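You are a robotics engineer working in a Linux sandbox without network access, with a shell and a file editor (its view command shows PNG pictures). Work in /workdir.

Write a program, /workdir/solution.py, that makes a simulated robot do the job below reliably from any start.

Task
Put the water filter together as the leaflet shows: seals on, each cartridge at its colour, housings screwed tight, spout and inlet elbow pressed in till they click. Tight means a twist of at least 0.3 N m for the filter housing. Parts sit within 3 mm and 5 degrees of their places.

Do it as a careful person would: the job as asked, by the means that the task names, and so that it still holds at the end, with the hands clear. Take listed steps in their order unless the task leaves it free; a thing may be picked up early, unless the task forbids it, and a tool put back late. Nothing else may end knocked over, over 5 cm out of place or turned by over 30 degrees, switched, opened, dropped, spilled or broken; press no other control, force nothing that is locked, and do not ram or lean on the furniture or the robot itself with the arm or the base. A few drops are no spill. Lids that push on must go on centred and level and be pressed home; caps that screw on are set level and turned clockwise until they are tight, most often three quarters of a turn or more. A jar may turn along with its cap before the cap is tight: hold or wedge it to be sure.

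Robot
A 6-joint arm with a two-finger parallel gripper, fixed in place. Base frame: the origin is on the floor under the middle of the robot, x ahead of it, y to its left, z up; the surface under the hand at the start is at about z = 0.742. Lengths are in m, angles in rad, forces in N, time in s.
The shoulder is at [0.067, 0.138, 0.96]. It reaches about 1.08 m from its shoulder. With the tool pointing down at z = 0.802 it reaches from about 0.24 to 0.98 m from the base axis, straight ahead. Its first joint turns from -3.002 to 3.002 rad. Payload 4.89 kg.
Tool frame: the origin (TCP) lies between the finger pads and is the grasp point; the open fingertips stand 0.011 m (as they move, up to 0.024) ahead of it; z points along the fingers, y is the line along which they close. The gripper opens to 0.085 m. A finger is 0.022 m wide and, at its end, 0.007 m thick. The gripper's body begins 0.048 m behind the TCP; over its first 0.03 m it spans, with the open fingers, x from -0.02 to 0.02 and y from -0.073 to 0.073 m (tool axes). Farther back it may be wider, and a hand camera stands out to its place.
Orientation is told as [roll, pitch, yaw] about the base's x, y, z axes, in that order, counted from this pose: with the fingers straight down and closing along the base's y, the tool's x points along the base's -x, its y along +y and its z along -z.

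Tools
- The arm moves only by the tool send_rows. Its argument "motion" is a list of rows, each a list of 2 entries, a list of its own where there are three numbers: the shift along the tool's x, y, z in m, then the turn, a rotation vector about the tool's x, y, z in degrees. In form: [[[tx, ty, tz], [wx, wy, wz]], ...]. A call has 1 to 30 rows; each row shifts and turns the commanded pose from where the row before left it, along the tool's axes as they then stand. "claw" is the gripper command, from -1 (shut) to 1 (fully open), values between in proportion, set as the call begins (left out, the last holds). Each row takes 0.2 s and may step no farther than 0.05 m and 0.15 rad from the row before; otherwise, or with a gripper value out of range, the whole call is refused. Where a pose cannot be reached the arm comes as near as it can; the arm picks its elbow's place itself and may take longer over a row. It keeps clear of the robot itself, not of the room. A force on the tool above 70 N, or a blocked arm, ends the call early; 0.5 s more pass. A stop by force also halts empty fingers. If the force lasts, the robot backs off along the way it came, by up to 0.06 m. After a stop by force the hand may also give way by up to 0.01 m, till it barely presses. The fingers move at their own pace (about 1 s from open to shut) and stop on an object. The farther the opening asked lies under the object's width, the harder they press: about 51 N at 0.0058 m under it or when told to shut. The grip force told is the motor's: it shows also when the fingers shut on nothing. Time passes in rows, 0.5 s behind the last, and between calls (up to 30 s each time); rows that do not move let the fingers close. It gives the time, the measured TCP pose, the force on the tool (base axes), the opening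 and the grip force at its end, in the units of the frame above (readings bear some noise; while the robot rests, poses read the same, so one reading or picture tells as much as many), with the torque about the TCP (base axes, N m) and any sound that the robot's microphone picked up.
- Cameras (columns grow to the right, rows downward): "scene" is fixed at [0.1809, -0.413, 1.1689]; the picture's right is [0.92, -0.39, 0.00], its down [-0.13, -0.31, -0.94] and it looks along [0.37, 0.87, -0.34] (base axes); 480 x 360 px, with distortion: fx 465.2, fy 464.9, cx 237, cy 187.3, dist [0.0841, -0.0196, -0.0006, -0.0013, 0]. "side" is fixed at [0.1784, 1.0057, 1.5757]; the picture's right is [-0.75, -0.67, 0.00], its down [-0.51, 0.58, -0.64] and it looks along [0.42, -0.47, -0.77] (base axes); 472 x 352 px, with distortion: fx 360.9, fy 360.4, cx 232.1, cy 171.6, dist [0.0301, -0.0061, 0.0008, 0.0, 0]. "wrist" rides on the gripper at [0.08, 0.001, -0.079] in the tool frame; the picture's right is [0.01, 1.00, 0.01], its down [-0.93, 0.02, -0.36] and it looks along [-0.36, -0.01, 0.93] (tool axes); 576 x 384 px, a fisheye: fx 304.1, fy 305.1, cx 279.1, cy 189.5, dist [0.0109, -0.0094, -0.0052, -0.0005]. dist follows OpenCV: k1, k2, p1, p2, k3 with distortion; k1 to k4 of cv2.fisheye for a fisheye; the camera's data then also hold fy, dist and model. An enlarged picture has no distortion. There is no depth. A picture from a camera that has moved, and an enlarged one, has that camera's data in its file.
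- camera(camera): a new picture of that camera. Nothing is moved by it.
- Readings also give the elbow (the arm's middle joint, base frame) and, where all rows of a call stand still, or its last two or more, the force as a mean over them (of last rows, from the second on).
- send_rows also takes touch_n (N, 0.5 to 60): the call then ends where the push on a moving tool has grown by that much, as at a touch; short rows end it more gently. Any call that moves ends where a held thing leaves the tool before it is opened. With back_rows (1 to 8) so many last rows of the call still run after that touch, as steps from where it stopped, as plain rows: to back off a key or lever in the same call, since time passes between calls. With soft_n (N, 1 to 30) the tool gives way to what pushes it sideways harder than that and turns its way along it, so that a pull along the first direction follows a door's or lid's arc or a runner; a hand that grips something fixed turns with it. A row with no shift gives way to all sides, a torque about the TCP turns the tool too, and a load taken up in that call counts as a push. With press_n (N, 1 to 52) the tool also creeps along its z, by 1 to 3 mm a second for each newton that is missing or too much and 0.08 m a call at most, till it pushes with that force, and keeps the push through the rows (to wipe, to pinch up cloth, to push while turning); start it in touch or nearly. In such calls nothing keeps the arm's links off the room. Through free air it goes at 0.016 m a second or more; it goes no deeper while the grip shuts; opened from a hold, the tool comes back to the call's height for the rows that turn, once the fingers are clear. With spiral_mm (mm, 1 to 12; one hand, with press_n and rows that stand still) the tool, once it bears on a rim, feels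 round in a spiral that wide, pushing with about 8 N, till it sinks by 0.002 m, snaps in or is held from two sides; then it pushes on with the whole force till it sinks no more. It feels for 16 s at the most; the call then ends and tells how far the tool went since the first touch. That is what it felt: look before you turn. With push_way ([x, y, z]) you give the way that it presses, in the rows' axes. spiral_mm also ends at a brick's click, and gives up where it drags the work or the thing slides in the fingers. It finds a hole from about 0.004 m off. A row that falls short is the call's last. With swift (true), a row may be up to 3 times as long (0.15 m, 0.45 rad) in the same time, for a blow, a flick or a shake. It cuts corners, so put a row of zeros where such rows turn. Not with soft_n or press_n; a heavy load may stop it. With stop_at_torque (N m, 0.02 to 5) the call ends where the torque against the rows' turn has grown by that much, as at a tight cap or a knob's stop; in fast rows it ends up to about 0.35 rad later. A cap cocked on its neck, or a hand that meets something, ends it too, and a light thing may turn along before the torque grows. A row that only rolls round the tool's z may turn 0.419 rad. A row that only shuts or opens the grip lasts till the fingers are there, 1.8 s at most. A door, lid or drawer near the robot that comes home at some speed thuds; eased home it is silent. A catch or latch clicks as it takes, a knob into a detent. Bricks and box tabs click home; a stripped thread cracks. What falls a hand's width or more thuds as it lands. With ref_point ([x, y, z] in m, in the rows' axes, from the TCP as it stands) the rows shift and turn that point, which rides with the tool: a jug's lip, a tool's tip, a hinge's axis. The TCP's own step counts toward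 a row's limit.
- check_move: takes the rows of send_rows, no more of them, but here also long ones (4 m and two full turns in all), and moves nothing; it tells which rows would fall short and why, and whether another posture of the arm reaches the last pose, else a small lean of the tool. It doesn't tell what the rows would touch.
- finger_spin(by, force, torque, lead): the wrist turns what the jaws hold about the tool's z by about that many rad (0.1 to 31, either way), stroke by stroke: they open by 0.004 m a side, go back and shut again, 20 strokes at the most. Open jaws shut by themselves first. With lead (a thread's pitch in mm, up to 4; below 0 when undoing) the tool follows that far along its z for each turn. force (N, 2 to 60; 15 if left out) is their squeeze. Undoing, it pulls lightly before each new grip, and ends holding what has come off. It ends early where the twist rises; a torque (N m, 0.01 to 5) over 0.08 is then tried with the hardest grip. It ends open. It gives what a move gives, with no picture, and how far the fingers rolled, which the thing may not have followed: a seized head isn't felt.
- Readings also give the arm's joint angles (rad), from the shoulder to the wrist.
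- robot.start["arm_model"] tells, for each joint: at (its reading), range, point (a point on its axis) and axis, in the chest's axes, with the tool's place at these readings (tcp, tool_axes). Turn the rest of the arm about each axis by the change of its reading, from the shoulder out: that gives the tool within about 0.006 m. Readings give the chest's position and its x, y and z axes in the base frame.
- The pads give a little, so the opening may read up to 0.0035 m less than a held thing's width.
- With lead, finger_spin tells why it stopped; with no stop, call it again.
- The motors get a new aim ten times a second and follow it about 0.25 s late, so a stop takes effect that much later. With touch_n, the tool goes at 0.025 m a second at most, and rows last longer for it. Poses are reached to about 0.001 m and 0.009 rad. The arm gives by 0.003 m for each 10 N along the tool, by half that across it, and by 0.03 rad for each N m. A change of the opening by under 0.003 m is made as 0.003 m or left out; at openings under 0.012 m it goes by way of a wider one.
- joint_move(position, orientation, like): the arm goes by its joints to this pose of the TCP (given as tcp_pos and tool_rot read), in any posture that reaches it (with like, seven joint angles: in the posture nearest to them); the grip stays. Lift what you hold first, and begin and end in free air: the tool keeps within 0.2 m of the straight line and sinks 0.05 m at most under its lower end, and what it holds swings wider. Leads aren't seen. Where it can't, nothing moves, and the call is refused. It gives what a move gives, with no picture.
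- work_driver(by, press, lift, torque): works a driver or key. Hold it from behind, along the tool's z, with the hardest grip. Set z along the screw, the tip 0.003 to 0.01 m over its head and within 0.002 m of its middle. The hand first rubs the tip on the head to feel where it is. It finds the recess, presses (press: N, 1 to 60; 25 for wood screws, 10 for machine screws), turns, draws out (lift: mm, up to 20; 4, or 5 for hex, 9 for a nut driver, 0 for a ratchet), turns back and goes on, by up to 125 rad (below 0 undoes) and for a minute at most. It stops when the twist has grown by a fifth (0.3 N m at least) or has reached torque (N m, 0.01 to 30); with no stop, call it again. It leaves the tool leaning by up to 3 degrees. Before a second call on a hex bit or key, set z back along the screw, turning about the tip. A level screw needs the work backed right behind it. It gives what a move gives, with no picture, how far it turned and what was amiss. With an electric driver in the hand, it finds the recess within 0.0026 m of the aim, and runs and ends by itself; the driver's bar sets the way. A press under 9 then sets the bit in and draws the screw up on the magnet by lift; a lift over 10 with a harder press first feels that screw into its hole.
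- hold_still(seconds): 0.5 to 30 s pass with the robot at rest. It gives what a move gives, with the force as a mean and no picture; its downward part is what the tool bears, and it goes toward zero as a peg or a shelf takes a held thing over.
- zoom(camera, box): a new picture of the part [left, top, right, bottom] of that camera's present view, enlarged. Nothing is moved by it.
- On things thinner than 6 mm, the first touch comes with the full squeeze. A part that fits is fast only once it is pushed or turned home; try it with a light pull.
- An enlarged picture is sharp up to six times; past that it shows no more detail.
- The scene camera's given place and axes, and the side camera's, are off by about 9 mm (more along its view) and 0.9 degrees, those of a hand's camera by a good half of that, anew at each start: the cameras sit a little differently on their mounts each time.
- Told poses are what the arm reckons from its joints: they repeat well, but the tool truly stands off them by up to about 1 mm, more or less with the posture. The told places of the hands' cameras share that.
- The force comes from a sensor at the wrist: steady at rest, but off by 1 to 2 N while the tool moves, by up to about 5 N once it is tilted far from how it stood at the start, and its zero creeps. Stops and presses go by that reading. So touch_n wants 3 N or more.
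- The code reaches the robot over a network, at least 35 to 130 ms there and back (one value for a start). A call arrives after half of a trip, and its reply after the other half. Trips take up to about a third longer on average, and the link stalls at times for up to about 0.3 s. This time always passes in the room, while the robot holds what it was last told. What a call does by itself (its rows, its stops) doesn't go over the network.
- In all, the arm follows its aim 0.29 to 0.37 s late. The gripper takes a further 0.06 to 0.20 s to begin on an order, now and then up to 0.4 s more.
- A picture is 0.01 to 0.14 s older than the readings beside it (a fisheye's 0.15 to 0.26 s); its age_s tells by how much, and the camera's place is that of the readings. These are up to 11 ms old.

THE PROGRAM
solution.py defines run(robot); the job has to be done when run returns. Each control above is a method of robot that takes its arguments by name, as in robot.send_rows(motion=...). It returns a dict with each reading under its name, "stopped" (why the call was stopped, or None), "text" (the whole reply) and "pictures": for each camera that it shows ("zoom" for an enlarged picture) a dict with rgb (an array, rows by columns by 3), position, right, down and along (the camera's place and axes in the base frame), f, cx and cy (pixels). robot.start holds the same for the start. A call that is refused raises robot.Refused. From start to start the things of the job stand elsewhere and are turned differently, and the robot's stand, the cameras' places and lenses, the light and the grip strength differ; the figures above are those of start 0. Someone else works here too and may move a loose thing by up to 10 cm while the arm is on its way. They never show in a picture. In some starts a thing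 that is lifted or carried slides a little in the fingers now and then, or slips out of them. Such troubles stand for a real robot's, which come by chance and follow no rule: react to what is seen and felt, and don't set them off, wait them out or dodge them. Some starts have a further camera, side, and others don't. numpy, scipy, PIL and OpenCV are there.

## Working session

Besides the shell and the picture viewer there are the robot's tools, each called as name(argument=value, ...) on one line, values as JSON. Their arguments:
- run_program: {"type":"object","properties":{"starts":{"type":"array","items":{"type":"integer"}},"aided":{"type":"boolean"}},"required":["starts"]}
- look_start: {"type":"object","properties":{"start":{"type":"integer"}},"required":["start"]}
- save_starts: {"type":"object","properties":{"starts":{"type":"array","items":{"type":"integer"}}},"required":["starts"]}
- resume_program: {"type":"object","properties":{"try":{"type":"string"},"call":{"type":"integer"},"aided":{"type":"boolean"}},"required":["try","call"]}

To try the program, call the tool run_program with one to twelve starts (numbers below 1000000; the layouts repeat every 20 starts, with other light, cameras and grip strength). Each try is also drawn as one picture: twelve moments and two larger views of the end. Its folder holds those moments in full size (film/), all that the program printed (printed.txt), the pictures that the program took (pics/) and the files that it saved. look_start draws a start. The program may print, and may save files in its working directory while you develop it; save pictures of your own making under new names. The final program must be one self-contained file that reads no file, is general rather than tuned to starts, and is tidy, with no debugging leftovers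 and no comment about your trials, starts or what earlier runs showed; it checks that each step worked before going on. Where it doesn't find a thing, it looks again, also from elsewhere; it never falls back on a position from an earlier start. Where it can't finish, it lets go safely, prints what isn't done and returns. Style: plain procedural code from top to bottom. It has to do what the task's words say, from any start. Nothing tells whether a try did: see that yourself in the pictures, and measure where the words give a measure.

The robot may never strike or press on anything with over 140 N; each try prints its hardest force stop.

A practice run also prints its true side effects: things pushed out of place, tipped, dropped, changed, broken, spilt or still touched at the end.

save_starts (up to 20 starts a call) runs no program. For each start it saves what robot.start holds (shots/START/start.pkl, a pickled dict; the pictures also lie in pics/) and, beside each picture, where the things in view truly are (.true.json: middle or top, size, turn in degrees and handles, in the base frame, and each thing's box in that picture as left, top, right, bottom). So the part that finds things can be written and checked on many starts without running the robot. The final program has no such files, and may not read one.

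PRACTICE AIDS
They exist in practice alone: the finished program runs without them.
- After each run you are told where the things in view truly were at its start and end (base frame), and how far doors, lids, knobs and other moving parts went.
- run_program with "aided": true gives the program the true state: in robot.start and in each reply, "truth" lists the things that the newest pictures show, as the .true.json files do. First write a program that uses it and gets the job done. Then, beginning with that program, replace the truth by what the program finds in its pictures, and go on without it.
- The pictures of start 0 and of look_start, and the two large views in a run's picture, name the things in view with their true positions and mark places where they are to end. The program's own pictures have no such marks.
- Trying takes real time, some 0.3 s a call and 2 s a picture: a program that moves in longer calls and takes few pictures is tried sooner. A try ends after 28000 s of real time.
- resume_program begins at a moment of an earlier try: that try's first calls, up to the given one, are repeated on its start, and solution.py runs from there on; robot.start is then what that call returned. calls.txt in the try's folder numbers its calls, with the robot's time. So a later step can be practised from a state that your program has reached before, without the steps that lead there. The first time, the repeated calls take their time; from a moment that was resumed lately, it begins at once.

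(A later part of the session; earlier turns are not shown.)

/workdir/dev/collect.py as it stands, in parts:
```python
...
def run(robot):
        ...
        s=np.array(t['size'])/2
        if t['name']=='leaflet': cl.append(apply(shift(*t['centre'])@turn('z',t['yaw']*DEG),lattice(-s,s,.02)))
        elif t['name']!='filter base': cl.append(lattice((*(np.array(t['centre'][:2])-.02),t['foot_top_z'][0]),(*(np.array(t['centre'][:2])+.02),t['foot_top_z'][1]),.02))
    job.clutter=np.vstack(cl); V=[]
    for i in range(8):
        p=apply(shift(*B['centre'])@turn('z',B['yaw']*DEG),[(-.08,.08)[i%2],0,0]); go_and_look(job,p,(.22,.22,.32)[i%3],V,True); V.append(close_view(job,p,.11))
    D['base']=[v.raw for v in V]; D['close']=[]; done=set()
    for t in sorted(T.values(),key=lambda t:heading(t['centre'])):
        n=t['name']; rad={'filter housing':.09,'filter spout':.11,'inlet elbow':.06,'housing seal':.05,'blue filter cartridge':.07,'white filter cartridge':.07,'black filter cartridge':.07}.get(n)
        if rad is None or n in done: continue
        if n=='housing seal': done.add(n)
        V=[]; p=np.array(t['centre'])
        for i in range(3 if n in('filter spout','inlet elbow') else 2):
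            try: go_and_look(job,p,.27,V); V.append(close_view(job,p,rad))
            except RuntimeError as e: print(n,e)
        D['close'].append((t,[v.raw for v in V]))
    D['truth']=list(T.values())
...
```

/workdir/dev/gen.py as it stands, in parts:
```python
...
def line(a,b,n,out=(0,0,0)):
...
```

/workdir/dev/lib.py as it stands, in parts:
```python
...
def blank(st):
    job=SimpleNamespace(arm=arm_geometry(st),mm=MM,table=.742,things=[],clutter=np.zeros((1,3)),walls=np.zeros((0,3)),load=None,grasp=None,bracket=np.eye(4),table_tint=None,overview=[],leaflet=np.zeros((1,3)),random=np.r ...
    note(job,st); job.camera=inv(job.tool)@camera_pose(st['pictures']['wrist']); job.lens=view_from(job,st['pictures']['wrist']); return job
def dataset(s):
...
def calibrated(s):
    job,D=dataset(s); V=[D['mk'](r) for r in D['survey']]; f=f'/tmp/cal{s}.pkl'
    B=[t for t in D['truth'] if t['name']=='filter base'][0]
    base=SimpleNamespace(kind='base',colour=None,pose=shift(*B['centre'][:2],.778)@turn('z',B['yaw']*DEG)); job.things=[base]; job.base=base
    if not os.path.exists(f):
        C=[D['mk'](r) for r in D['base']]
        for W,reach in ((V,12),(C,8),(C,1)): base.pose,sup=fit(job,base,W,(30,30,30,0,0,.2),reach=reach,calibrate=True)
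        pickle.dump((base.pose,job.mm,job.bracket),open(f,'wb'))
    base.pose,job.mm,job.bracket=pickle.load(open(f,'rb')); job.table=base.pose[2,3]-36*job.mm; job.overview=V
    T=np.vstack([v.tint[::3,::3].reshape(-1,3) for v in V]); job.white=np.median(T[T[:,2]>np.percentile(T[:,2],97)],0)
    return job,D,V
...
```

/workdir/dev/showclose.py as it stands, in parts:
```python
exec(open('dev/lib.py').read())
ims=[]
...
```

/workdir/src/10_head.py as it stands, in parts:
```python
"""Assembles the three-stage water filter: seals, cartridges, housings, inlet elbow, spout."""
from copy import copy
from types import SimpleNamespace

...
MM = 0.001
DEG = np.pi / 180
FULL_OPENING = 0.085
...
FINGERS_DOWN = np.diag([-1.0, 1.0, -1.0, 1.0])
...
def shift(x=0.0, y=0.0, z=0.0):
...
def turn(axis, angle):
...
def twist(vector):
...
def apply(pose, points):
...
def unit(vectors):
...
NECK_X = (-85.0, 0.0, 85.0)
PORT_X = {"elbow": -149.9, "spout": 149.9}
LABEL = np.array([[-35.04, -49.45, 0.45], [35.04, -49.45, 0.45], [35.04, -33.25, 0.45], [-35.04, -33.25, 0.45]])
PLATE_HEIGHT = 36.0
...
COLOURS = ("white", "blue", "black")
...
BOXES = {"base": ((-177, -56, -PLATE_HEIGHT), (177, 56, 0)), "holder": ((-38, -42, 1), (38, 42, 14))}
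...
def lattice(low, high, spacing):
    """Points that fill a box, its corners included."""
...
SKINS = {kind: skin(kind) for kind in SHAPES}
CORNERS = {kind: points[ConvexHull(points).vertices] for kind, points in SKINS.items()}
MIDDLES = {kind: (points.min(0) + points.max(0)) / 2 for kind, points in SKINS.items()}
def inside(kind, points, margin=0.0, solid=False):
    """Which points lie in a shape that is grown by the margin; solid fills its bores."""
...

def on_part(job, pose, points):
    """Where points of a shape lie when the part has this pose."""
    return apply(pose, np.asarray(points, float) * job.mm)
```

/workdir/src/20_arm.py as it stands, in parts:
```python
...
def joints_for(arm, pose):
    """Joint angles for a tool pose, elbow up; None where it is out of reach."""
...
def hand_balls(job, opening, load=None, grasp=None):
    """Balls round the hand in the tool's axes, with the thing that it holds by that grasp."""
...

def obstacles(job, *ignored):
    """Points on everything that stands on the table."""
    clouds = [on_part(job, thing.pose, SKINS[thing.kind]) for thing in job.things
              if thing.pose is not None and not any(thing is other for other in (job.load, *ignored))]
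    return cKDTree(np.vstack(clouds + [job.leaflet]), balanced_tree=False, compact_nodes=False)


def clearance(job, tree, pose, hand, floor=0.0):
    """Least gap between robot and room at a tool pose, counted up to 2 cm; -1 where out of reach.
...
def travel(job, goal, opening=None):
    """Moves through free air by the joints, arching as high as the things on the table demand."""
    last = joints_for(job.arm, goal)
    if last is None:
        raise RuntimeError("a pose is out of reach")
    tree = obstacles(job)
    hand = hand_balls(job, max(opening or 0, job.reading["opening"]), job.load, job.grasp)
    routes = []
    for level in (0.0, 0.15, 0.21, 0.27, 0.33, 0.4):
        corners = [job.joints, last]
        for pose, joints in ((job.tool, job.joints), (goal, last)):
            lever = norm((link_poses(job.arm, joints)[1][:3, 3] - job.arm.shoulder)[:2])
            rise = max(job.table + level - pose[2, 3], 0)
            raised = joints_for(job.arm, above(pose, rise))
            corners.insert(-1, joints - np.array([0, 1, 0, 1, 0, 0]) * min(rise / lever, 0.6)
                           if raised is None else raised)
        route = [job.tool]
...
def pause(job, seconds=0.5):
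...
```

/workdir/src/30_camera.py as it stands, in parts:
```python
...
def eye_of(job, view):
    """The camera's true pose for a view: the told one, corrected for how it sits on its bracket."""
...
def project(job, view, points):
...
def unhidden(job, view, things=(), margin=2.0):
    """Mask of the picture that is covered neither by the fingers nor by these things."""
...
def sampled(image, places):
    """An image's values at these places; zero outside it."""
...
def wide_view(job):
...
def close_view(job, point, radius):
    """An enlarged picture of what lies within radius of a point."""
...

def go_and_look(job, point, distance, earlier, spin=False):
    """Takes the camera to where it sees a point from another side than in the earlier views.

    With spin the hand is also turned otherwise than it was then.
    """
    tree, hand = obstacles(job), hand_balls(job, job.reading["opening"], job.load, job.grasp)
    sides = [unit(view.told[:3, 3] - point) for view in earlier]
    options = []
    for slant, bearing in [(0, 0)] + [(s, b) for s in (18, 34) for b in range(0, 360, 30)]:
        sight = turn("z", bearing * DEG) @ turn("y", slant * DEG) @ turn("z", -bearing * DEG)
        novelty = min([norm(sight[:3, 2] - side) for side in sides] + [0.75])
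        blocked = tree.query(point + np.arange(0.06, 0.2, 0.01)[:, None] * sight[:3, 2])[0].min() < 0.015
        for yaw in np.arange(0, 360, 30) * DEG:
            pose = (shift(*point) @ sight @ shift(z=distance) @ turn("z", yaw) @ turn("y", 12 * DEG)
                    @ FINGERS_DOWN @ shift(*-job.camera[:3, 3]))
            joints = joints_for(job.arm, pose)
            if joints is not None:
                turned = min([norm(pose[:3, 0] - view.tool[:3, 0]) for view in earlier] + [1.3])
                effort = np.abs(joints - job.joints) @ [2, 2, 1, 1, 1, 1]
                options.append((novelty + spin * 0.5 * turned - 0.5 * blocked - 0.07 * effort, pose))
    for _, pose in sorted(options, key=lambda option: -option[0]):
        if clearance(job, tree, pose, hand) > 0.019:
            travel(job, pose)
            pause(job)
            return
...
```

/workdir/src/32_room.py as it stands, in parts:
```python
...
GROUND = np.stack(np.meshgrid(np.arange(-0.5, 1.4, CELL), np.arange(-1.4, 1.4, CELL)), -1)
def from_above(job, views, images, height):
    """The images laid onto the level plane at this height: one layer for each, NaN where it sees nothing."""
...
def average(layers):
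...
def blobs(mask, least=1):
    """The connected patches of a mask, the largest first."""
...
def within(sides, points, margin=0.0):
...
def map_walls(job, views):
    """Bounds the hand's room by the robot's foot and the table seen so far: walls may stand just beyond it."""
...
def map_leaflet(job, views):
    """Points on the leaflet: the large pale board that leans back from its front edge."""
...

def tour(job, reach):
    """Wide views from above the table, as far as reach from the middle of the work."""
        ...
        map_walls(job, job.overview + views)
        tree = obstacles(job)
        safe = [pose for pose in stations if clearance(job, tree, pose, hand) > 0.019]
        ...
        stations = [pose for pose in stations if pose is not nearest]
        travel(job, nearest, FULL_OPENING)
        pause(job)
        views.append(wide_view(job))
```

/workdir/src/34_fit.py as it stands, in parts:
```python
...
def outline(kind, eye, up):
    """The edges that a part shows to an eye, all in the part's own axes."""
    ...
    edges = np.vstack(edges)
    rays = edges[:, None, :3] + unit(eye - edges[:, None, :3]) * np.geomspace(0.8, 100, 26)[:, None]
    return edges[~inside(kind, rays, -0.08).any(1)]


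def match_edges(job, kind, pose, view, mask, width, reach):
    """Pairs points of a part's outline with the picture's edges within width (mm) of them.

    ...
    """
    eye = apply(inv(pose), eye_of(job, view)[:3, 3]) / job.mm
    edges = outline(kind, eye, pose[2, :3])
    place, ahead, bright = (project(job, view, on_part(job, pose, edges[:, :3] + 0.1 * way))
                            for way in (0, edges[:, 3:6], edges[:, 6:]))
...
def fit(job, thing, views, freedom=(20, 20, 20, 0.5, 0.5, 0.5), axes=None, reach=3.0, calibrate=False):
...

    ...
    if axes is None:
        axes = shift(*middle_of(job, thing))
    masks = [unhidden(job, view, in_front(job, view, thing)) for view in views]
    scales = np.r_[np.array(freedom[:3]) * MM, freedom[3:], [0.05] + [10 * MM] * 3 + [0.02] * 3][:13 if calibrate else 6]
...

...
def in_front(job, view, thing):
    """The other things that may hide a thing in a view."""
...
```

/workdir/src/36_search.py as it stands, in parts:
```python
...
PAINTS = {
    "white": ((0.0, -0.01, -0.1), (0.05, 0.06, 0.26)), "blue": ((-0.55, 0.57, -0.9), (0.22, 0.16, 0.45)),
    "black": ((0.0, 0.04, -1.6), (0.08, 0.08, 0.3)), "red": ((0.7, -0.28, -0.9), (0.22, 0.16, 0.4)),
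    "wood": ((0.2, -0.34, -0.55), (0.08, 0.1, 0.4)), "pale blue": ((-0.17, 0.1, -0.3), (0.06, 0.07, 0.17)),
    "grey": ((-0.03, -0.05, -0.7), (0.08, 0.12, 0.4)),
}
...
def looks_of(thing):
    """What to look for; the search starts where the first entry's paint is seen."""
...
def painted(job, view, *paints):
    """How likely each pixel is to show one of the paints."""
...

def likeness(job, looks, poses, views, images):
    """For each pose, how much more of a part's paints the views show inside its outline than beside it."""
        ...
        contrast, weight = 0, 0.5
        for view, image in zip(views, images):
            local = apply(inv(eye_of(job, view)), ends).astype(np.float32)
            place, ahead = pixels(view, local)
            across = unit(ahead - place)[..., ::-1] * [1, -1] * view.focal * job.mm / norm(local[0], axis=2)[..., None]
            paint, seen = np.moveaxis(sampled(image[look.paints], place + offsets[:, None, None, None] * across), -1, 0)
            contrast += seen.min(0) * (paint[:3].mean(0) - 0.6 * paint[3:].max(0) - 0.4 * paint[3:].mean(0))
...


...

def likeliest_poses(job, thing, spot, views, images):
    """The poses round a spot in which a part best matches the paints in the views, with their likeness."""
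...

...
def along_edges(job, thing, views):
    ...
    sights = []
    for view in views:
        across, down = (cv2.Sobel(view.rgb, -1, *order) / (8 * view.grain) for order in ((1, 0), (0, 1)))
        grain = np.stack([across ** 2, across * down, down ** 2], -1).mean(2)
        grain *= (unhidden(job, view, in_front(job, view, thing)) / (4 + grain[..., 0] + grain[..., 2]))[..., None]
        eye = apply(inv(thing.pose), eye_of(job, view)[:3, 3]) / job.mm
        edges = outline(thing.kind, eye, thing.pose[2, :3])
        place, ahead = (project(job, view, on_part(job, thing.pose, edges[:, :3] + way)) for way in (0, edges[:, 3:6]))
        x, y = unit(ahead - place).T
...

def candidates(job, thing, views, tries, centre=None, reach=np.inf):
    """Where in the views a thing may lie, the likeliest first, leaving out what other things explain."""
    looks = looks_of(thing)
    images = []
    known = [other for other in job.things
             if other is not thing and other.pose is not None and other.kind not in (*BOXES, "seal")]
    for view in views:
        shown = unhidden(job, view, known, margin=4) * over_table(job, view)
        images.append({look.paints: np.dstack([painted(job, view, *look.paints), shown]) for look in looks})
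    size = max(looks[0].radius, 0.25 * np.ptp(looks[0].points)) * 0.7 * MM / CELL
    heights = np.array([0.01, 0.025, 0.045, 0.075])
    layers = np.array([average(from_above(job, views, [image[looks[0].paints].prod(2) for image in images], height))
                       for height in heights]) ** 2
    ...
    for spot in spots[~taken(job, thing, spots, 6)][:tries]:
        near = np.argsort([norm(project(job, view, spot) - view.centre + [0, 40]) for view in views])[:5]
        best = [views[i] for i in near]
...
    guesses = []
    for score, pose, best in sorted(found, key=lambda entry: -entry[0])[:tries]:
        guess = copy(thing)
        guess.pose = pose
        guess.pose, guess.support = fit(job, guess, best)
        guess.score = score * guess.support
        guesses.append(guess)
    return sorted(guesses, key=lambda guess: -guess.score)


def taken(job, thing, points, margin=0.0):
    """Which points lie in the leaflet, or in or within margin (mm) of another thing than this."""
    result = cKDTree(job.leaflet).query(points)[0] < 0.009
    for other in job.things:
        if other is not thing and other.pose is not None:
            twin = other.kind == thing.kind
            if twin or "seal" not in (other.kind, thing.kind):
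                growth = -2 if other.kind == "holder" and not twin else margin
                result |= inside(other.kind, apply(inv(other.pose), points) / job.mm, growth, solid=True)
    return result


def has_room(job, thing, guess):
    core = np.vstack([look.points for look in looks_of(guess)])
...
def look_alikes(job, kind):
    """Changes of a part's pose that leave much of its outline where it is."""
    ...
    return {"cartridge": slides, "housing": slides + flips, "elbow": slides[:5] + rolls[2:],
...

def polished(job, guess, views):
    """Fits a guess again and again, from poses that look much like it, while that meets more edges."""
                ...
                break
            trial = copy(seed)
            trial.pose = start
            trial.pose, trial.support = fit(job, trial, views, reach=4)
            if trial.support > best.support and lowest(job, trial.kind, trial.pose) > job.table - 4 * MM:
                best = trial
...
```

View /workdir/pics/m.png

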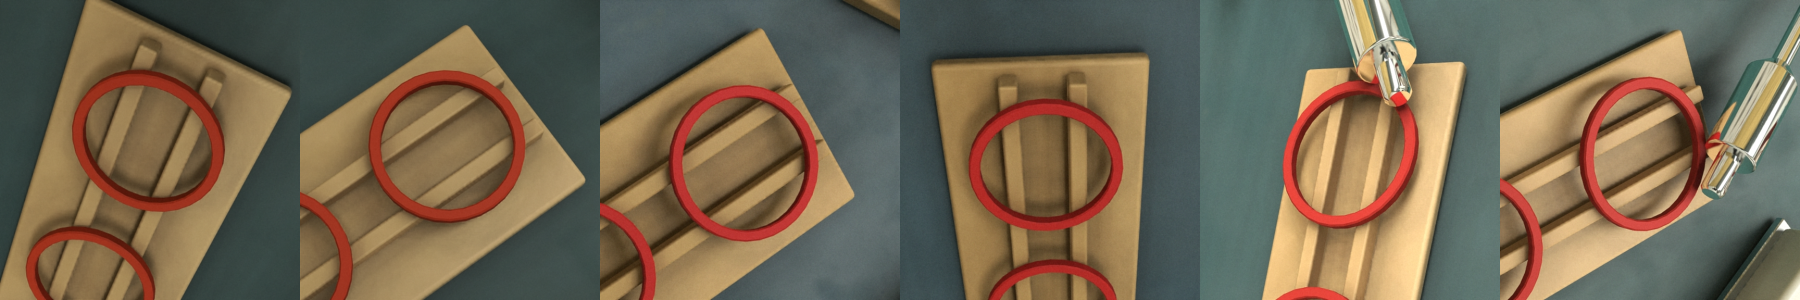

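```bash
cd /workdir && python - <<'EOF'
def sub(f,*pairs):
    s=open(f).read()
    for a,b in pairs:
        assert a in s,(f,a)
        s=s.replace(a,b)
    open(f,'w').write(s)
open('dev/sub.py','w').write('''def sub(f,*pairs):
    s=open(f).read()
    for a,b in pairs:
        assert a in s,(f,a)
        s=s.replace(a,b)
    open(f,'w').write(s)
def redef(f,name,text):
    import re
    s=open(f).read(); a=s.index('def '+name+'('); m=re.search(r'\\n\\n\\n',s[a:]); b=a+m.end() if m else len(s)
    open(f,'w').write(s[:a]+(text.strip('\\n')+'\\n\\n\\n' if text.strip() else '')+s[b:])
''')
exec(open('dev/sub.py').read())
sub('src/10_head.py',('''def on_part(job, pose, points):
    """Where points of a shape lie when the part has this pose."""
    return apply(pose, np.asarray(points, float) * job.mm)
''','''def on_part(job, pose, points):
    """Where points of a shape lie when the part has this pose."""
    return apply(pose, np.asarray(points, float) * job.mm)


def middle_of(job, thing):
    return on_part(job, thing.pose, MIDDLES[thing.kind])


def lowest(job, kind, poses):
    """Height of a part's lowest point for each pose."""
    return (poses[..., 2, :3] @ CORNERS[kind].T).min(-1) * job.mm + poses[..., 2, 3]


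def new_thing(kind, colour=None):
    """seat is a part's pose in the base's axes, once it is on the base."""
    return SimpleNamespace(kind=kind, colour=colour, pose=None, seat=None, support=0.0, tag=object())


def posed(thing, pose):
    """The same thing, imagined in another pose."""
    guess = copy(thing)
    guess.pose = pose
    return guess


def others(job, *things):
    """All else whose place is known, except what is in the hand."""
    tags = [thing.tag for thing in (job.load, *things) if thing]
    return [other for other in job.things if other.pose is not None and other.tag not in tags]
'''))
redef('src/36_search.py','lowest','')
redef('src/34_fit.py','middle_of','')
redef('src/20_arm.py','obstacles','''
def obstacles(job, *ignored):
    """Points on everything that stands on the table."""
    clouds = [on_part(job, thing.pose, SKINS[thing.kind]) for thing in others(job, *ignored)]
    return cKDTree(np.vstack(clouds + [job.leaflet, job.rack]), balanced_tree=False, compact_nodes=False)
''')
sub('src/20_arm.py',("    for level in (0.0, 0.15, 0.21, 0.27, 0.33, 0.4):","    for level in (0.0, 0.15, 0.21, 0.27, 0.33, 0.4)[2 * (norm(goal[:2, 3] - job.tool[:2, 3]) > 0.15):]:"))
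redef('src/34_fit.py','in_front','''
def showing(job, view, thing):
    """Mask of where neither the fingers nor other parts can hide a thing."""
    eye = view.told[:3, 3]
    depth = np.inf if thing.kind in BOXES else norm(middle_of(job, thing) - eye) - 0.025
    return unhidden(job, view, [other for other in others(job, thing) + [job.load] * (job.load is not None)
                                if other.kind not in BOXES and other.tag is not thing.tag
                                and (other.kind != "seal" or other is job.load)
                                and norm(middle_of(job, other) - eye) < depth])
''')
redef('src/34_fit.py','fit','''
def fit(job, thing, views, freedom=None, axes=None, reach=3.0, calibrate=False):
    """The thing in the nearby pose that best meets the edges in the views; its support is the share of edges met.

    freedom tells how far it may well shift along (mm) and turn about (rad) the given axes.
    To calibrate is to find the kit's size and the camera's seat as well.
    """
    if freedom is None:
        freedom = (30, 30, 30 if calibrate else 0.3, 0, 0, 0.3) if thing.kind in BOXES else (20, 20, 20, 0.5, 0.5, 0.5)
    if axes is None:
        axes = shift(*middle_of(job, thing))
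    masks = [showing(job, view, thing) for view in views]
    scales = np.r_[np.array(freedom[:3]) * MM, freedom[3:], [0.05] + [10 * MM] * 3 + [0.02] * 3][:13 if calibrate else 6]
    mm, bracket = job.mm, job.bracket

    def moved(state):
        change = state * scales
        if calibrate:
            job.mm, job.bracket = mm * (1 + change[6]), bracket @ shift(*change[7:10]) @ twist(change[10:])
        return axes @ shift(*change[:3]) @ twist(change[3:6]) @ inv(axes) @ thing.pose

    def misses(state):
        trial = moved(state)
        return np.concatenate([((project(job, m.view, on_part(job, trial, m.points)) - m.seen) * m.normal).sum(1)
                               / m.per_mm for m in matches])

    state, result = np.zeros(len(scales)), copy(thing)
    result.support = 0.0
    for width, shifting in ((3, reach), (2, reach / 2), (1.5, 0), (1, 0), (0.7, 0)):
        matches = [match_edges(job, result, view, mask, width, shifting) for view, mask in zip(views, masks)]
        matches = [match for match in matches if match]
        if not matches:
            return result
        miss = misses(state)
        slopes = np.array([misses(state + 1e-4 * step) - miss for step in np.eye(len(state))]).T / 1e-4
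        step = np.zeros(len(state))
        for tolerance in np.geomspace(width + shifting, width / 3, 10):
            weighted = slopes.T * 0.3 / (1 + ((miss + slopes @ step) / tolerance) ** 2)
            step = -np.linalg.solve(weighted @ slopes + np.eye(len(state)), weighted @ miss + state)
        state += step
        result.pose = moved(state)
    near = np.concatenate([np.full(len(match.points), max(0.6, 1 / match.per_mm)) for match in matches])
    result.support = (np.abs(misses(state)) < near).sum() / max(sum(match.shown for match in matches), 50)
    return result
''')
sub('src/34_fit.py',
('''    rays = edges[:, None, :3] + unit(eye - edges[:, None, :3]) * np.geomspace(0.8, 100, 26)[:, None]
    return edges[~inside(kind, rays, -0.08).any(1)]
''','''    return edges[~hidden_by(kind, edges[:, :3], eye, 0.08)]


def hidden_by(kind, points, eye, depth):
    """For which points the line of sight runs through a shape, more than depth (mm) under its surface."""
    rays = points[:, None] + unit(eye - points[:, None]) * np.geomspace(0.8, 100, 26)[:, None]
    return inside(kind, rays, -depth).any(1)


def seen_outline(job, thing, view):
    """A thing's outline in a view, less what the base or a holder hides, and the eye, in the thing's axes."""
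    eye = apply(inv(thing.pose), eye_of(job, view)[:3, 3]) / job.mm
    edges = outline(thing.kind, eye, thing.pose[2, :3])
    for other in others(job, thing):
        if other.kind in BOXES:
            points = on_part(job, inv(other.pose) @ thing.pose, np.vstack([edges[:, :3], eye])) / job.mm
            near = np.flatnonzero(inside(other.kind, points[:-1], 12))
            edges = np.delete(edges, near[hidden_by(other.kind, points[near], points[-1], 1.0)], 0)
    return edges, eye
'''),
("def match_edges(job, kind, pose, view,","def match_edges(job, thing, view,"),
('''    eye = apply(inv(pose), eye_of(job, view)[:3, 3]) / job.mm
    edges = outline(kind, eye, pose[2, :3])
    place, ahead, bright = (project(job, view, on_part(job, pose, edges''','''    edges, eye = seen_outline(job, thing, view)
    place, ahead, bright = (project(job, view, on_part(job, thing.pose, edges'''))
sub('src/36_search.py',
("unhidden(job, view, in_front(job, view, thing))","showing(job, view, thing)"),
('''        eye = apply(inv(thing.pose), eye_of(job, view)[:3, 3]) / job.mm
        edges = outline(thing.kind, eye, thing.pose[2, :3])
''','''        edges, eye = seen_outline(job, thing, view)
'''),
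('''    known = [other for other in job.things
             if other is not thing and other.pose is not None and other.kind not in (*BOXES, "seal")]
''','''    known = [other for other in others(job, thing) if other.kind not in (*BOXES, "seal")]
'''),
('''        guess = copy(thing)
        guess.pose = pose
        guess.pose, guess.support = fit(job, guess, best)
        guess.score = score * guess.support
        guesses.append(guess)
    return sorted(guesses, key=lambda guess: -guess.score)
''','''        guess = fit(job, posed(thing, pose), best)
        guesses.append((score * guess.support, guess, best))
    return [(guess, best) for _, guess, best in sorted(guesses, key=lambda entry: -entry[0])]
'''),
('''    """Where in the views a thing may lie, the likeliest first, leaving out what other things explain."""''','''    """Where a thing may lie and the views that show it there, the likeliest first. What other things explain is left out."""'''),
('''            trial = copy(seed)
            trial.pose = start
            trial.pose, trial.support = fit(job, trial, views, reach=4)
''','''            trial = fit(job, posed(seed, start), views, reach=4)
'''),
('''"spout": slides + rolls[:6]}.get(kind, slides[:3])''','''"spout": slides + rolls[:6], "seal": slides[:3], "holder": rolls[:5] + flips[:1],
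            "base": rolls[:2] + rolls[-1:] + [shift(x * job.mm) for x in (15, -15, 30, -30, 85, -85)]}[kind]'''),
)
redef('src/36_search.py','taken','''
def taken(job, thing, points, margin=0.0):
    """Which points lie in the leaflet, or in or within margin (mm) of another thing than this."""
    result = cKDTree(job.leaflet).query(points)[0] < 0.009
    for other in others(job, thing):
        twin = other.kind == thing.kind
        if twin or "seal" not in (other.kind, thing.kind):
            growth = -2 if other.kind == "holder" and not twin else margin
            result |= inside(other.kind, apply(inv(other.pose), points) / job.mm, growth, solid=True)
    return result
''')
redef('src/36_search.py','has_room','''
def has_room(job, guess):
    core = np.vstack([look.points for look in looks_of(guess)])
    return taken(job, guess, on_part(job, guess.pose, core), 3).mean() < 0.2
''')
redef('src/30_camera.py','go_and_look','''
def go_and_look(job, point, earlier, distance=0.3, spin=False):
    """Takes the camera to where it sees a point from another side than in the earlier views.

    The hand stays higher than any part stands. With spin it is also turned otherwise than it was then.
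    """
    tree, hand = obstacles(job), hand_balls(job, job.reading["opening"])
    sides = [unit(view.told[:3, 3] - point) for view in earlier]
    lowest_eye = job.table + (0.29 if job.load is None else 0.36)
    options = []
    for slant, bearing in [(0, 0)] + [(s, b) for s in (18, 34) for b in range(0, 360, 30)]:
        sight = turn("z", bearing * DEG) @ turn("y", slant * DEG) @ turn("z", -bearing * DEG)
        eye = shift(*point) @ sight @ shift(z=max(distance, (lowest_eye - point[2]) / sight[2, 2]))
        novelty = min([norm(sight[:3, 2] - side) for side in sides] + [0.75])
        blocked = tree.query(point + np.arange(0.07, 0.2, 0.01)[:, None] * sight[:3, 2])[0].min() < 0.015
        for yaw, aside in np.array([(y, a) for y in range(0, 360, 30) for a in (0, 28, -28)]) * DEG:
            pose = (eye @ turn("z", yaw) @ turn("x", aside) @ turn("y", 12 * DEG) @ FINGERS_DOWN
                    @ shift(*-job.camera[:3, 3]))
            joints = joints_for(job.arm, pose)
            if joints is not None and pose[2, 2] < -0.68:
                turned = min([norm(pose[:3, 0] - view.tool[:3, 0]) for view in earlier] + [1.3])
                effort = np.abs(joints - job.joints) @ [2, 2, 1, 1, 1, 1] + 2 * abs(aside)
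                options.append((novelty + spin * 0.5 * turned - 0.5 * blocked - 0.07 * effort, pose))
    for _, pose in sorted(options, key=lambda option: -option[0]):
        if clearance(job, tree, pose, hand, floor=job.table + 0.14 - lowest_eye) > 0.019:
            travel(job, pose)
            pause(job)
            return
    raise RuntimeError("there is no place to look from")
''')
sub('src/32_room.py',("def tour(job, reach):",'''def map_rack(job, views):
    """Points on the seals' rack: a wooden strip with two rails along its middle."""
    wood = average(from_above(job, views, [painted(job, view, "wood", "red") for view in views], 0.01)) > 0.5
    wood &= within(job.table_edges, GROUND, 0.02)
    for holder in others(job):
        if holder.kind == "holder":
            wood &= (abs((GROUND - holder.pose[:2, 3]) @ holder.pose[:2, :2]) > 52 * job.mm).any(2)
    for patch in blobs(ndimage.binary_opening(wood, iterations=2), 400)[:1]:
        centre, size, angle = cv2.minAreaRect(GROUND[patch].astype(np.float32))
        pose = shift(*centre, job.table) @ turn("z", (angle + 90 * (size[1] > size[0])) * DEG)
        half_length = max(size) / 2 / job.mm
        job.rack = on_part(job, pose, np.vstack([lattice((-half_length, -36, 8), (half_length, 36, 8), 3.5),
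                                                 lattice((-half_length, -14, 15), (half_length, 14, 15), 3.5)]))


def tour(job, reach):'''),
("        travel(job, nearest, FULL_OPENING)\n","        travel(job, nearest)\n"))
EOF
cat > src/40_find.py <<'EOF'
# ---------------------------------------------------------------- knowing where everything is

SIGHT = {"seal": 0.055, "cartridge": 0.08, "housing": 0.09, "elbow": 0.06, "spout": 0.11, "holder": 0.08, "base": 0.19}
ENOUGH = {"seal": 0.8, "cartridge": 0.75, "housing": 0.62, "elbow": 0.75, "spout": 0.6, "holder": 0.5, "base": 0.6}


def name_of(thing):
    return f"{thing.colour or ''} {thing.kind}".strip()


def believe(job, thing, guess):
    """Takes a guess for a thing's place; what is on the base goes along with it."""
    thing.pose, thing.support = guess.pose, guess.support
    if thing is job.base:
        for part in job.things:
            if part.seat is not None:
                part.pose = None if thing.pose is None else thing.pose @ part.seat


def calibrate(job, views, reach):
    believe(job, job.base, fit(job, job.base, views, reach=reach, calibrate=True))
    job.table = job.base.pose[2, 3] - PLATE_HEIGHT * job.mm


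def find_base(job):
    """Finds the base, and by it the kit's size, the table's height and how the camera sits."""
    for reach in (0.48, 0.8):
        job.overview = tour(job, reach)
        tint = np.vstack([view.tint[::3, ::3].reshape(-1, 3) for view in job.overview])
        job.white = np.median(tint[tint[:, 2] > np.percentile(tint[:, 2], 97)], 0)
        for guess, views in candidates(job, job.base, job.overview, 12)[:4]:
            trials = []
            for change in [np.eye(4)] + look_alikes(job, "base"):
                trial = copy(job)
                trial.base = posed(guess, guess.pose @ change)
                for edge_reach in (12, 6):
                    calibrate(trial, views, edge_reach)
                trials.append(trial)
            best = max(trials, key=lambda trial: trial.base.support)
            if best.base.support > ENOUGH["base"] and abs(best.mm / MM - 1) < 0.15:
                job.base.pose, job.mm, job.bracket, job.table = best.base.pose, best.mm, best.bracket, best.table
                return
    raise RuntimeError("the base is nowhere to be seen")


def study_base(job):
    """Measures the base from many sides and gives the colours of its labels, from IN to OUT."""
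    for _ in range(2):
        views = []
        for i in range(8):
            point = on_part(job, job.base.pose, ((-80, 80)[i % 2], 0, 0))
            go_and_look(job, point, views, (0.22, 0.22, 0.36)[i % 3], spin=True)
            views.append(close_view(job, point, 0.11))
        trial = copy(job)
        trial.base = copy(job.base)
        for reach in (8, 1):
            calibrate(trial, views, reach)
        if trial.base.support > 0.75:
            job.base.pose, job.mm, job.bracket, job.table = trial.base.pose, trial.mm, trial.bracket, trial.table
            labels = np.array([lattice(LABEL[0] + [x + 3, 3, 0], LABEL[2] + [x - 3, -3, 0], 1.5) for x in NECK_X])
            seen = np.concatenate([sampled(view.tint, project(job, view, on_part(job, job.base.pose, labels)))
                                   for view in views], 1)
            tint = np.array([np.median(label[label.any(1)], 0) for label in seen]) - job.white
            return min(permutations(COLOURS), key=lambda colours: norm(tint - [PAINTS[c][0] for c in colours]))
        locate(job, job.base)
    raise RuntimeError("the base cannot be measured")


def standing_guesses(job, thing):
    """The poses of a fitting that stands in a holder or in its port."""
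    if thing.kind not in PORT_X:
        return []
    sockets = [holder.pose @ shift(z=16 * job.mm) for holder in others(job) if holder.kind == "holder"]
    return [posed(thing, socket @ turn("z", angle * DEG))
            for socket in sockets if socket[2, 2] > 0.9 for angle in range(0, 360, 20)]


def guesses_in(job, thing, views, tries, centre=None, reach=np.inf):
    """Polished guesses of where the views show a thing, the likeliest first."""
    found = candidates(job, thing, views, tries, centre, reach)
    standing = []
    for guess in standing_guesses(job, thing):
        if centre is None or norm((guess.pose[:3, 3] - centre)[:2]) < reach:
            best = views_of(job, guess.pose[:3, 3], views)
            standing.append((fit(job, guess, best, (1, 1, 1, 0.01, 0.01, 0.3), guess.pose), best))
    standing = sorted(standing, key=lambda entry: -entry[0].support)[:1]
    for guess, best in [entry for entry in standing if entry[0].support > ENOUGH[thing.kind] + 0.1] + found:
        if has_room(job, guess):
            guess = polished(job, guess, best)
            if has_room(job, guess):
                yield guess


def look_at(job, point, radius, count):
    """Close views of a point from several sides."""
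    views = []
    for _ in range(count):
        go_and_look(job, point, views)
        views.append(close_view(job, point, radius))
    return views


def measure(job, thing):
    """Looks closely where a thing is believed to be, and tells whether it is there."""
    for _ in range(2):
        middle, radius = middle_of(job, thing), SIGHT[thing.kind]
        views = look_at(job, middle, radius, 2 + (thing.kind in PORT_X))
        best = polished(job, fit(job, thing, views), views)
        if best.support < ENOUGH[thing.kind] + 0.1:
            best = max([best, *islice(guesses_in(job, thing, views, 4, middle, 1.3 * radius), 2)],
                       key=lambda guess: guess.support)
        if best.support < ENOUGH[thing.kind] - 0.2:
            break
        believe(job, thing, best)
        if best.support > ENOUGH[thing.kind] and norm(middle_of(job, thing) - middle) < 0.4 * radius:
            return True
    return False


def search(job, thing):
    """Goes through the places where the overview may show a thing, and tells whether it is at one of them."""
    for guess in islice(guesses_in(job, thing, job.overview, 12), 4):
        believe(job, thing, guess)
        if measure(job, thing):
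            return True
    believe(job, thing, posed(thing, None))
    return False


def locate(job, thing):
    """Measures where a thing is now, going over the table again if it is not where it was."""
    if thing.pose is not None and measure(job, thing):
        return
    believe(job, thing, posed(thing, None))
    for reach in (0.48, 0.8):
        job.overview = tour(job, reach)
        if search(job, thing):
            return
    raise RuntimeError(f"the {name_of(thing)} is nowhere to be seen")


def survey(job):
    """Finds the loose things in the overview, and looks closer at those that it shows poorly."""
    for _, alike in groupby(job.things[1:], name_of):
        alike = list(alike)
        for thing, guess in zip(alike, guesses_in(job, new_thing(alike[0].kind, alike[0].colour), job.overview,
                                                  12 if alike[0].kind == "spout" else 4 + 2 * len(alike))):
            believe(job, thing, guess)
    map_rack(job, job.overview)
    for thing in job.things[1:]:
        if thing.support < ENOUGH[thing.kind] + 0.1 and not (thing.pose is not None and measure(job, thing)):
            search(job, thing)


def check_neighbours(job, *ignored):
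    """Takes a wide view, and looks for the loose things that it does not show where they were."""
    view = wide_view(job)
    for thing in others(job, job.base, *ignored):
        points = on_part(job, thing.pose, SKINS[thing.kind][::10])
        in_sight = sampled(showing(job, view, thing), project(job, view, points)).mean() > 0.9
        if thing.seat is None and in_sight and fit(job, thing, [view], (2, 2, 1, 0.02, 0.02, 0.05)).support < 0.35:
            with suppress(RuntimeError):
                locate(job, thing)


EOF
python - <<'EOF'
exec(open('dev/sub.py').read())
sub('src/10_head.py',("from copy import copy\n","from contextlib import suppress\nfrom copy import copy\nfrom itertools import groupby, islice, permutations\n"))
sub('src/36_search.py',('''def candidates(job''','''def views_of(job, point, views):
    """The five views that have a point nearest to the middle of what the fingers leave free."""
    return sorted(views, key=lambda view: norm(project(job, view, point) - view.centre + [0, 40]))[:5]


def candidates(job'''),
('''        near = np.argsort([norm(project(job, view, spot) - view.centre + [0, 40]) for view in views])[:5]
        best = [views[i] for i in near]
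        found += [(score, pose, best) for score, pose in likeliest_poses(job, thing, spot, best, [images[i] for i in near])]
''','''        best = views_of(job, spot, views)
        found += [(score, pose, best) for score, pose in likeliest_poses(job, thing, spot, best)]
'''),
("    images = []\n",""),
("        images.append({look.paints: np.dstack([painted(job, view, *look.paints), shown]) for look in looks})","        view.sought = {look.paints: np.float32(np.dstack([painted(job, view, *look.paints), shown])) for look in looks}"),
("[image[looks[0].paints].prod(2) for image in images]","[view.sought[looks[0].paints].prod(2) for view in views]"),
("def likeliest_poses(job, thing, spot, views, images)","def likeliest_poses(job, thing, spot, views)"),
("likeness(job, looks, poses, views, images)","likeness(job, looks, poses, views)"),
("        for view, image in zip(views, images):\n            local","        for view in views:\n            local"),
("sampled(image[look.paints], place","sampled(view.sought[look.paints], place"),
)
sub('dev/lib.py',("clutter=np.zeros((1,3))","rack=np.zeros((1,3))"),("base=SimpleNamespace(kind='base',colour=None,pose=shift(*B['centre'][:2],.778)@turn('z',B['yaw']*DEG))","base=posed(new_thing('base'),shift(*B['centre'][:2],.778)@turn('z',B['yaw']*DEG))"))
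EOF
cat > dev/det.py <<'EOF'
exec(open('dev/lib.py').read())
NAME={'seal':'housing seal','housing':'filter housing','spout':'filter spout','elbow':'inlet elbow','base':'filter base'}
measure=lambda job,thing:True
search=lambda job,thing:True
for s in map(int,sys.argv[1:]):
    job,D=dataset(s); V=[D['mk'](r) for r in D['survey']]; t0=time.time()
    def tour(job,reach): map_walls(job,V); return V
    job.base=new_thing('base'); job.things=[job.base]+[new_thing(k) for k in ['holder']*2+['seal']*3]+[new_thing('cartridge',c) for c in COLOURS[::-1]]+[new_thing(k) for k in ['elbow']+['housing']*3+['spout']]
    try: find_base(job)
    except RuntimeError as e: print(s,e); continue
    p0=job.base.pose; line=f'{s} base {job.base.support:.2f} {time.time()-t0:.0f}s'; map_leaflet(job,V)
    C=iter([D['mk'](r) for r in D['base']]); go_and_look=lambda *a,**k:0; close_view=lambda *a:next(C)
    line+=' '+''.join(c[2] for c in study_base(job))+' moved %.0f'%(1000*norm((p0-job.base.pose)[:3,3]))
    survey(job)
    for th in job.things[1:]:
        T=[t for t in D['truth'] if t['name']==NAME.get(th.kind,f'{th.colour} filter cartridge') or th.kind=='holder' and t['name'] in('elbow holder','spout holder')]
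        line+=' | %s '%th.kind[:3]+('NONE' if th.pose is None else '%.2f/%.0f'%(th.support,min([norm(middle_of(job,th)-t['centre'])*1000 for t in T]+[999])))
    R=[t for t in D['truth'] if t['name']=='seal holder'][0]
    print(line.replace(' 0.',' .'),'rack %.0f'%(1000*norm(job.rack.mean(0)-R['centre'])),'%.0fs'%(time.time()-t0),flush=True)
EOF
(python dev/det.py 40 41 42 43 44 > /tmp/a.txt 2>&1 &  python dev/det.py 45 46 47 48 > /tmp/b.txt 2>&1; wait; cat /tmp/a.txt /tmp/b.txt)
```

```text
40 base .00 12s iua moved 9 | hol .61/2 | hol .72/1 | sea .72/3 | sea .67/3 | sea .68/3 | car .84/1 | car .90/1 | car .92/1 | elb .73/3 | hou .61/1 | hou .78/2 | hou .65/1 | spo .87/3 rack 4 71s
41 base .00 12s iua moved 7 | hol .74/1 | hol .74/0 | sea .79/2 | sea .83/2 | sea .77/2 | car .80/2 | car .86/2 | car .89/1 | elb .72/1 | hou .82/1 | hou .74/2 | hou .68/2 | spo .72/8 rack 3 80s
42 base .00 12s iua moved 4 | hol .71/4 | hol .70/4 | sea .77/4 | sea .74/4 | sea .65/5 | car .64/4 | car .82/3 | car .26/366 | elb .72/4 | hou .74/4 | hou .66/4 | hou .62/2 | spo .79/3 rack 4 74s
43 base .00 11s iua moved 4 | hol .74/2 | hol .70/2 | sea .77/3 | sea .77/3 | sea .74/3 | car .74/2 | car .77/3 | car .90/2 | elb .57/3 | hou .55/2 | hou .61/2 | hou .24/57 | spo .77/3 rack 4 79s
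44 base .00 12s iua moved 4 | hol .74/1 | hol .46/2 | sea .73/1 | sea .69/1 | sea .71/2 | car .70/2 | car .78/1 | car .91/2 | elb .72/15 | hou .60/3 | hou .58/5 | hou .71/2 | spo .83/2 rack 2 72s
45 base .00 12s iua moved 3 | hol .67/2 | hol .52/2 | sea .75/3 | sea .70/3 | sea NONE | car .82/2 | car .83/2 | car .93/2 | elb .66/1 | hou .69/2 | hou .66/5 | hou .57/1 | spo .84/2 rack 4 75s
46 base .00 41s iua moved 5 | hol .75/1 | hol .74/1 | sea .80/3 | sea .78/2 | sea .76/2 | car .76/1 | car .82/1 | car .91/1 | elb .77/10 | hou .72/1 | hou .70/2 | hou .72/1 | spo .75/1 rack 2 104s
47 base .00 15s iua moved 5 | hol .75/3 | hol .68/2 | sea .69/3 | sea .65/2 | sea .67/3 | car .66/1 | car .80/3 | car .91/3 | elb .70/2 | hou .62/2 | hou .60/1 | hou .67/2 | spo .77/4 rack 6 75s
48 base .00 12s iua moved 2 | hol .77/2 | hol .68/2 | sea .81/3 | sea .74/3 | sea .65/5 | car .75/3 | car .88/2 | car .92/2 | elb .67/2 | hou .69/2 | hou .62/2 | hou .42/62 | spo .65/35 rack 3 75s
```

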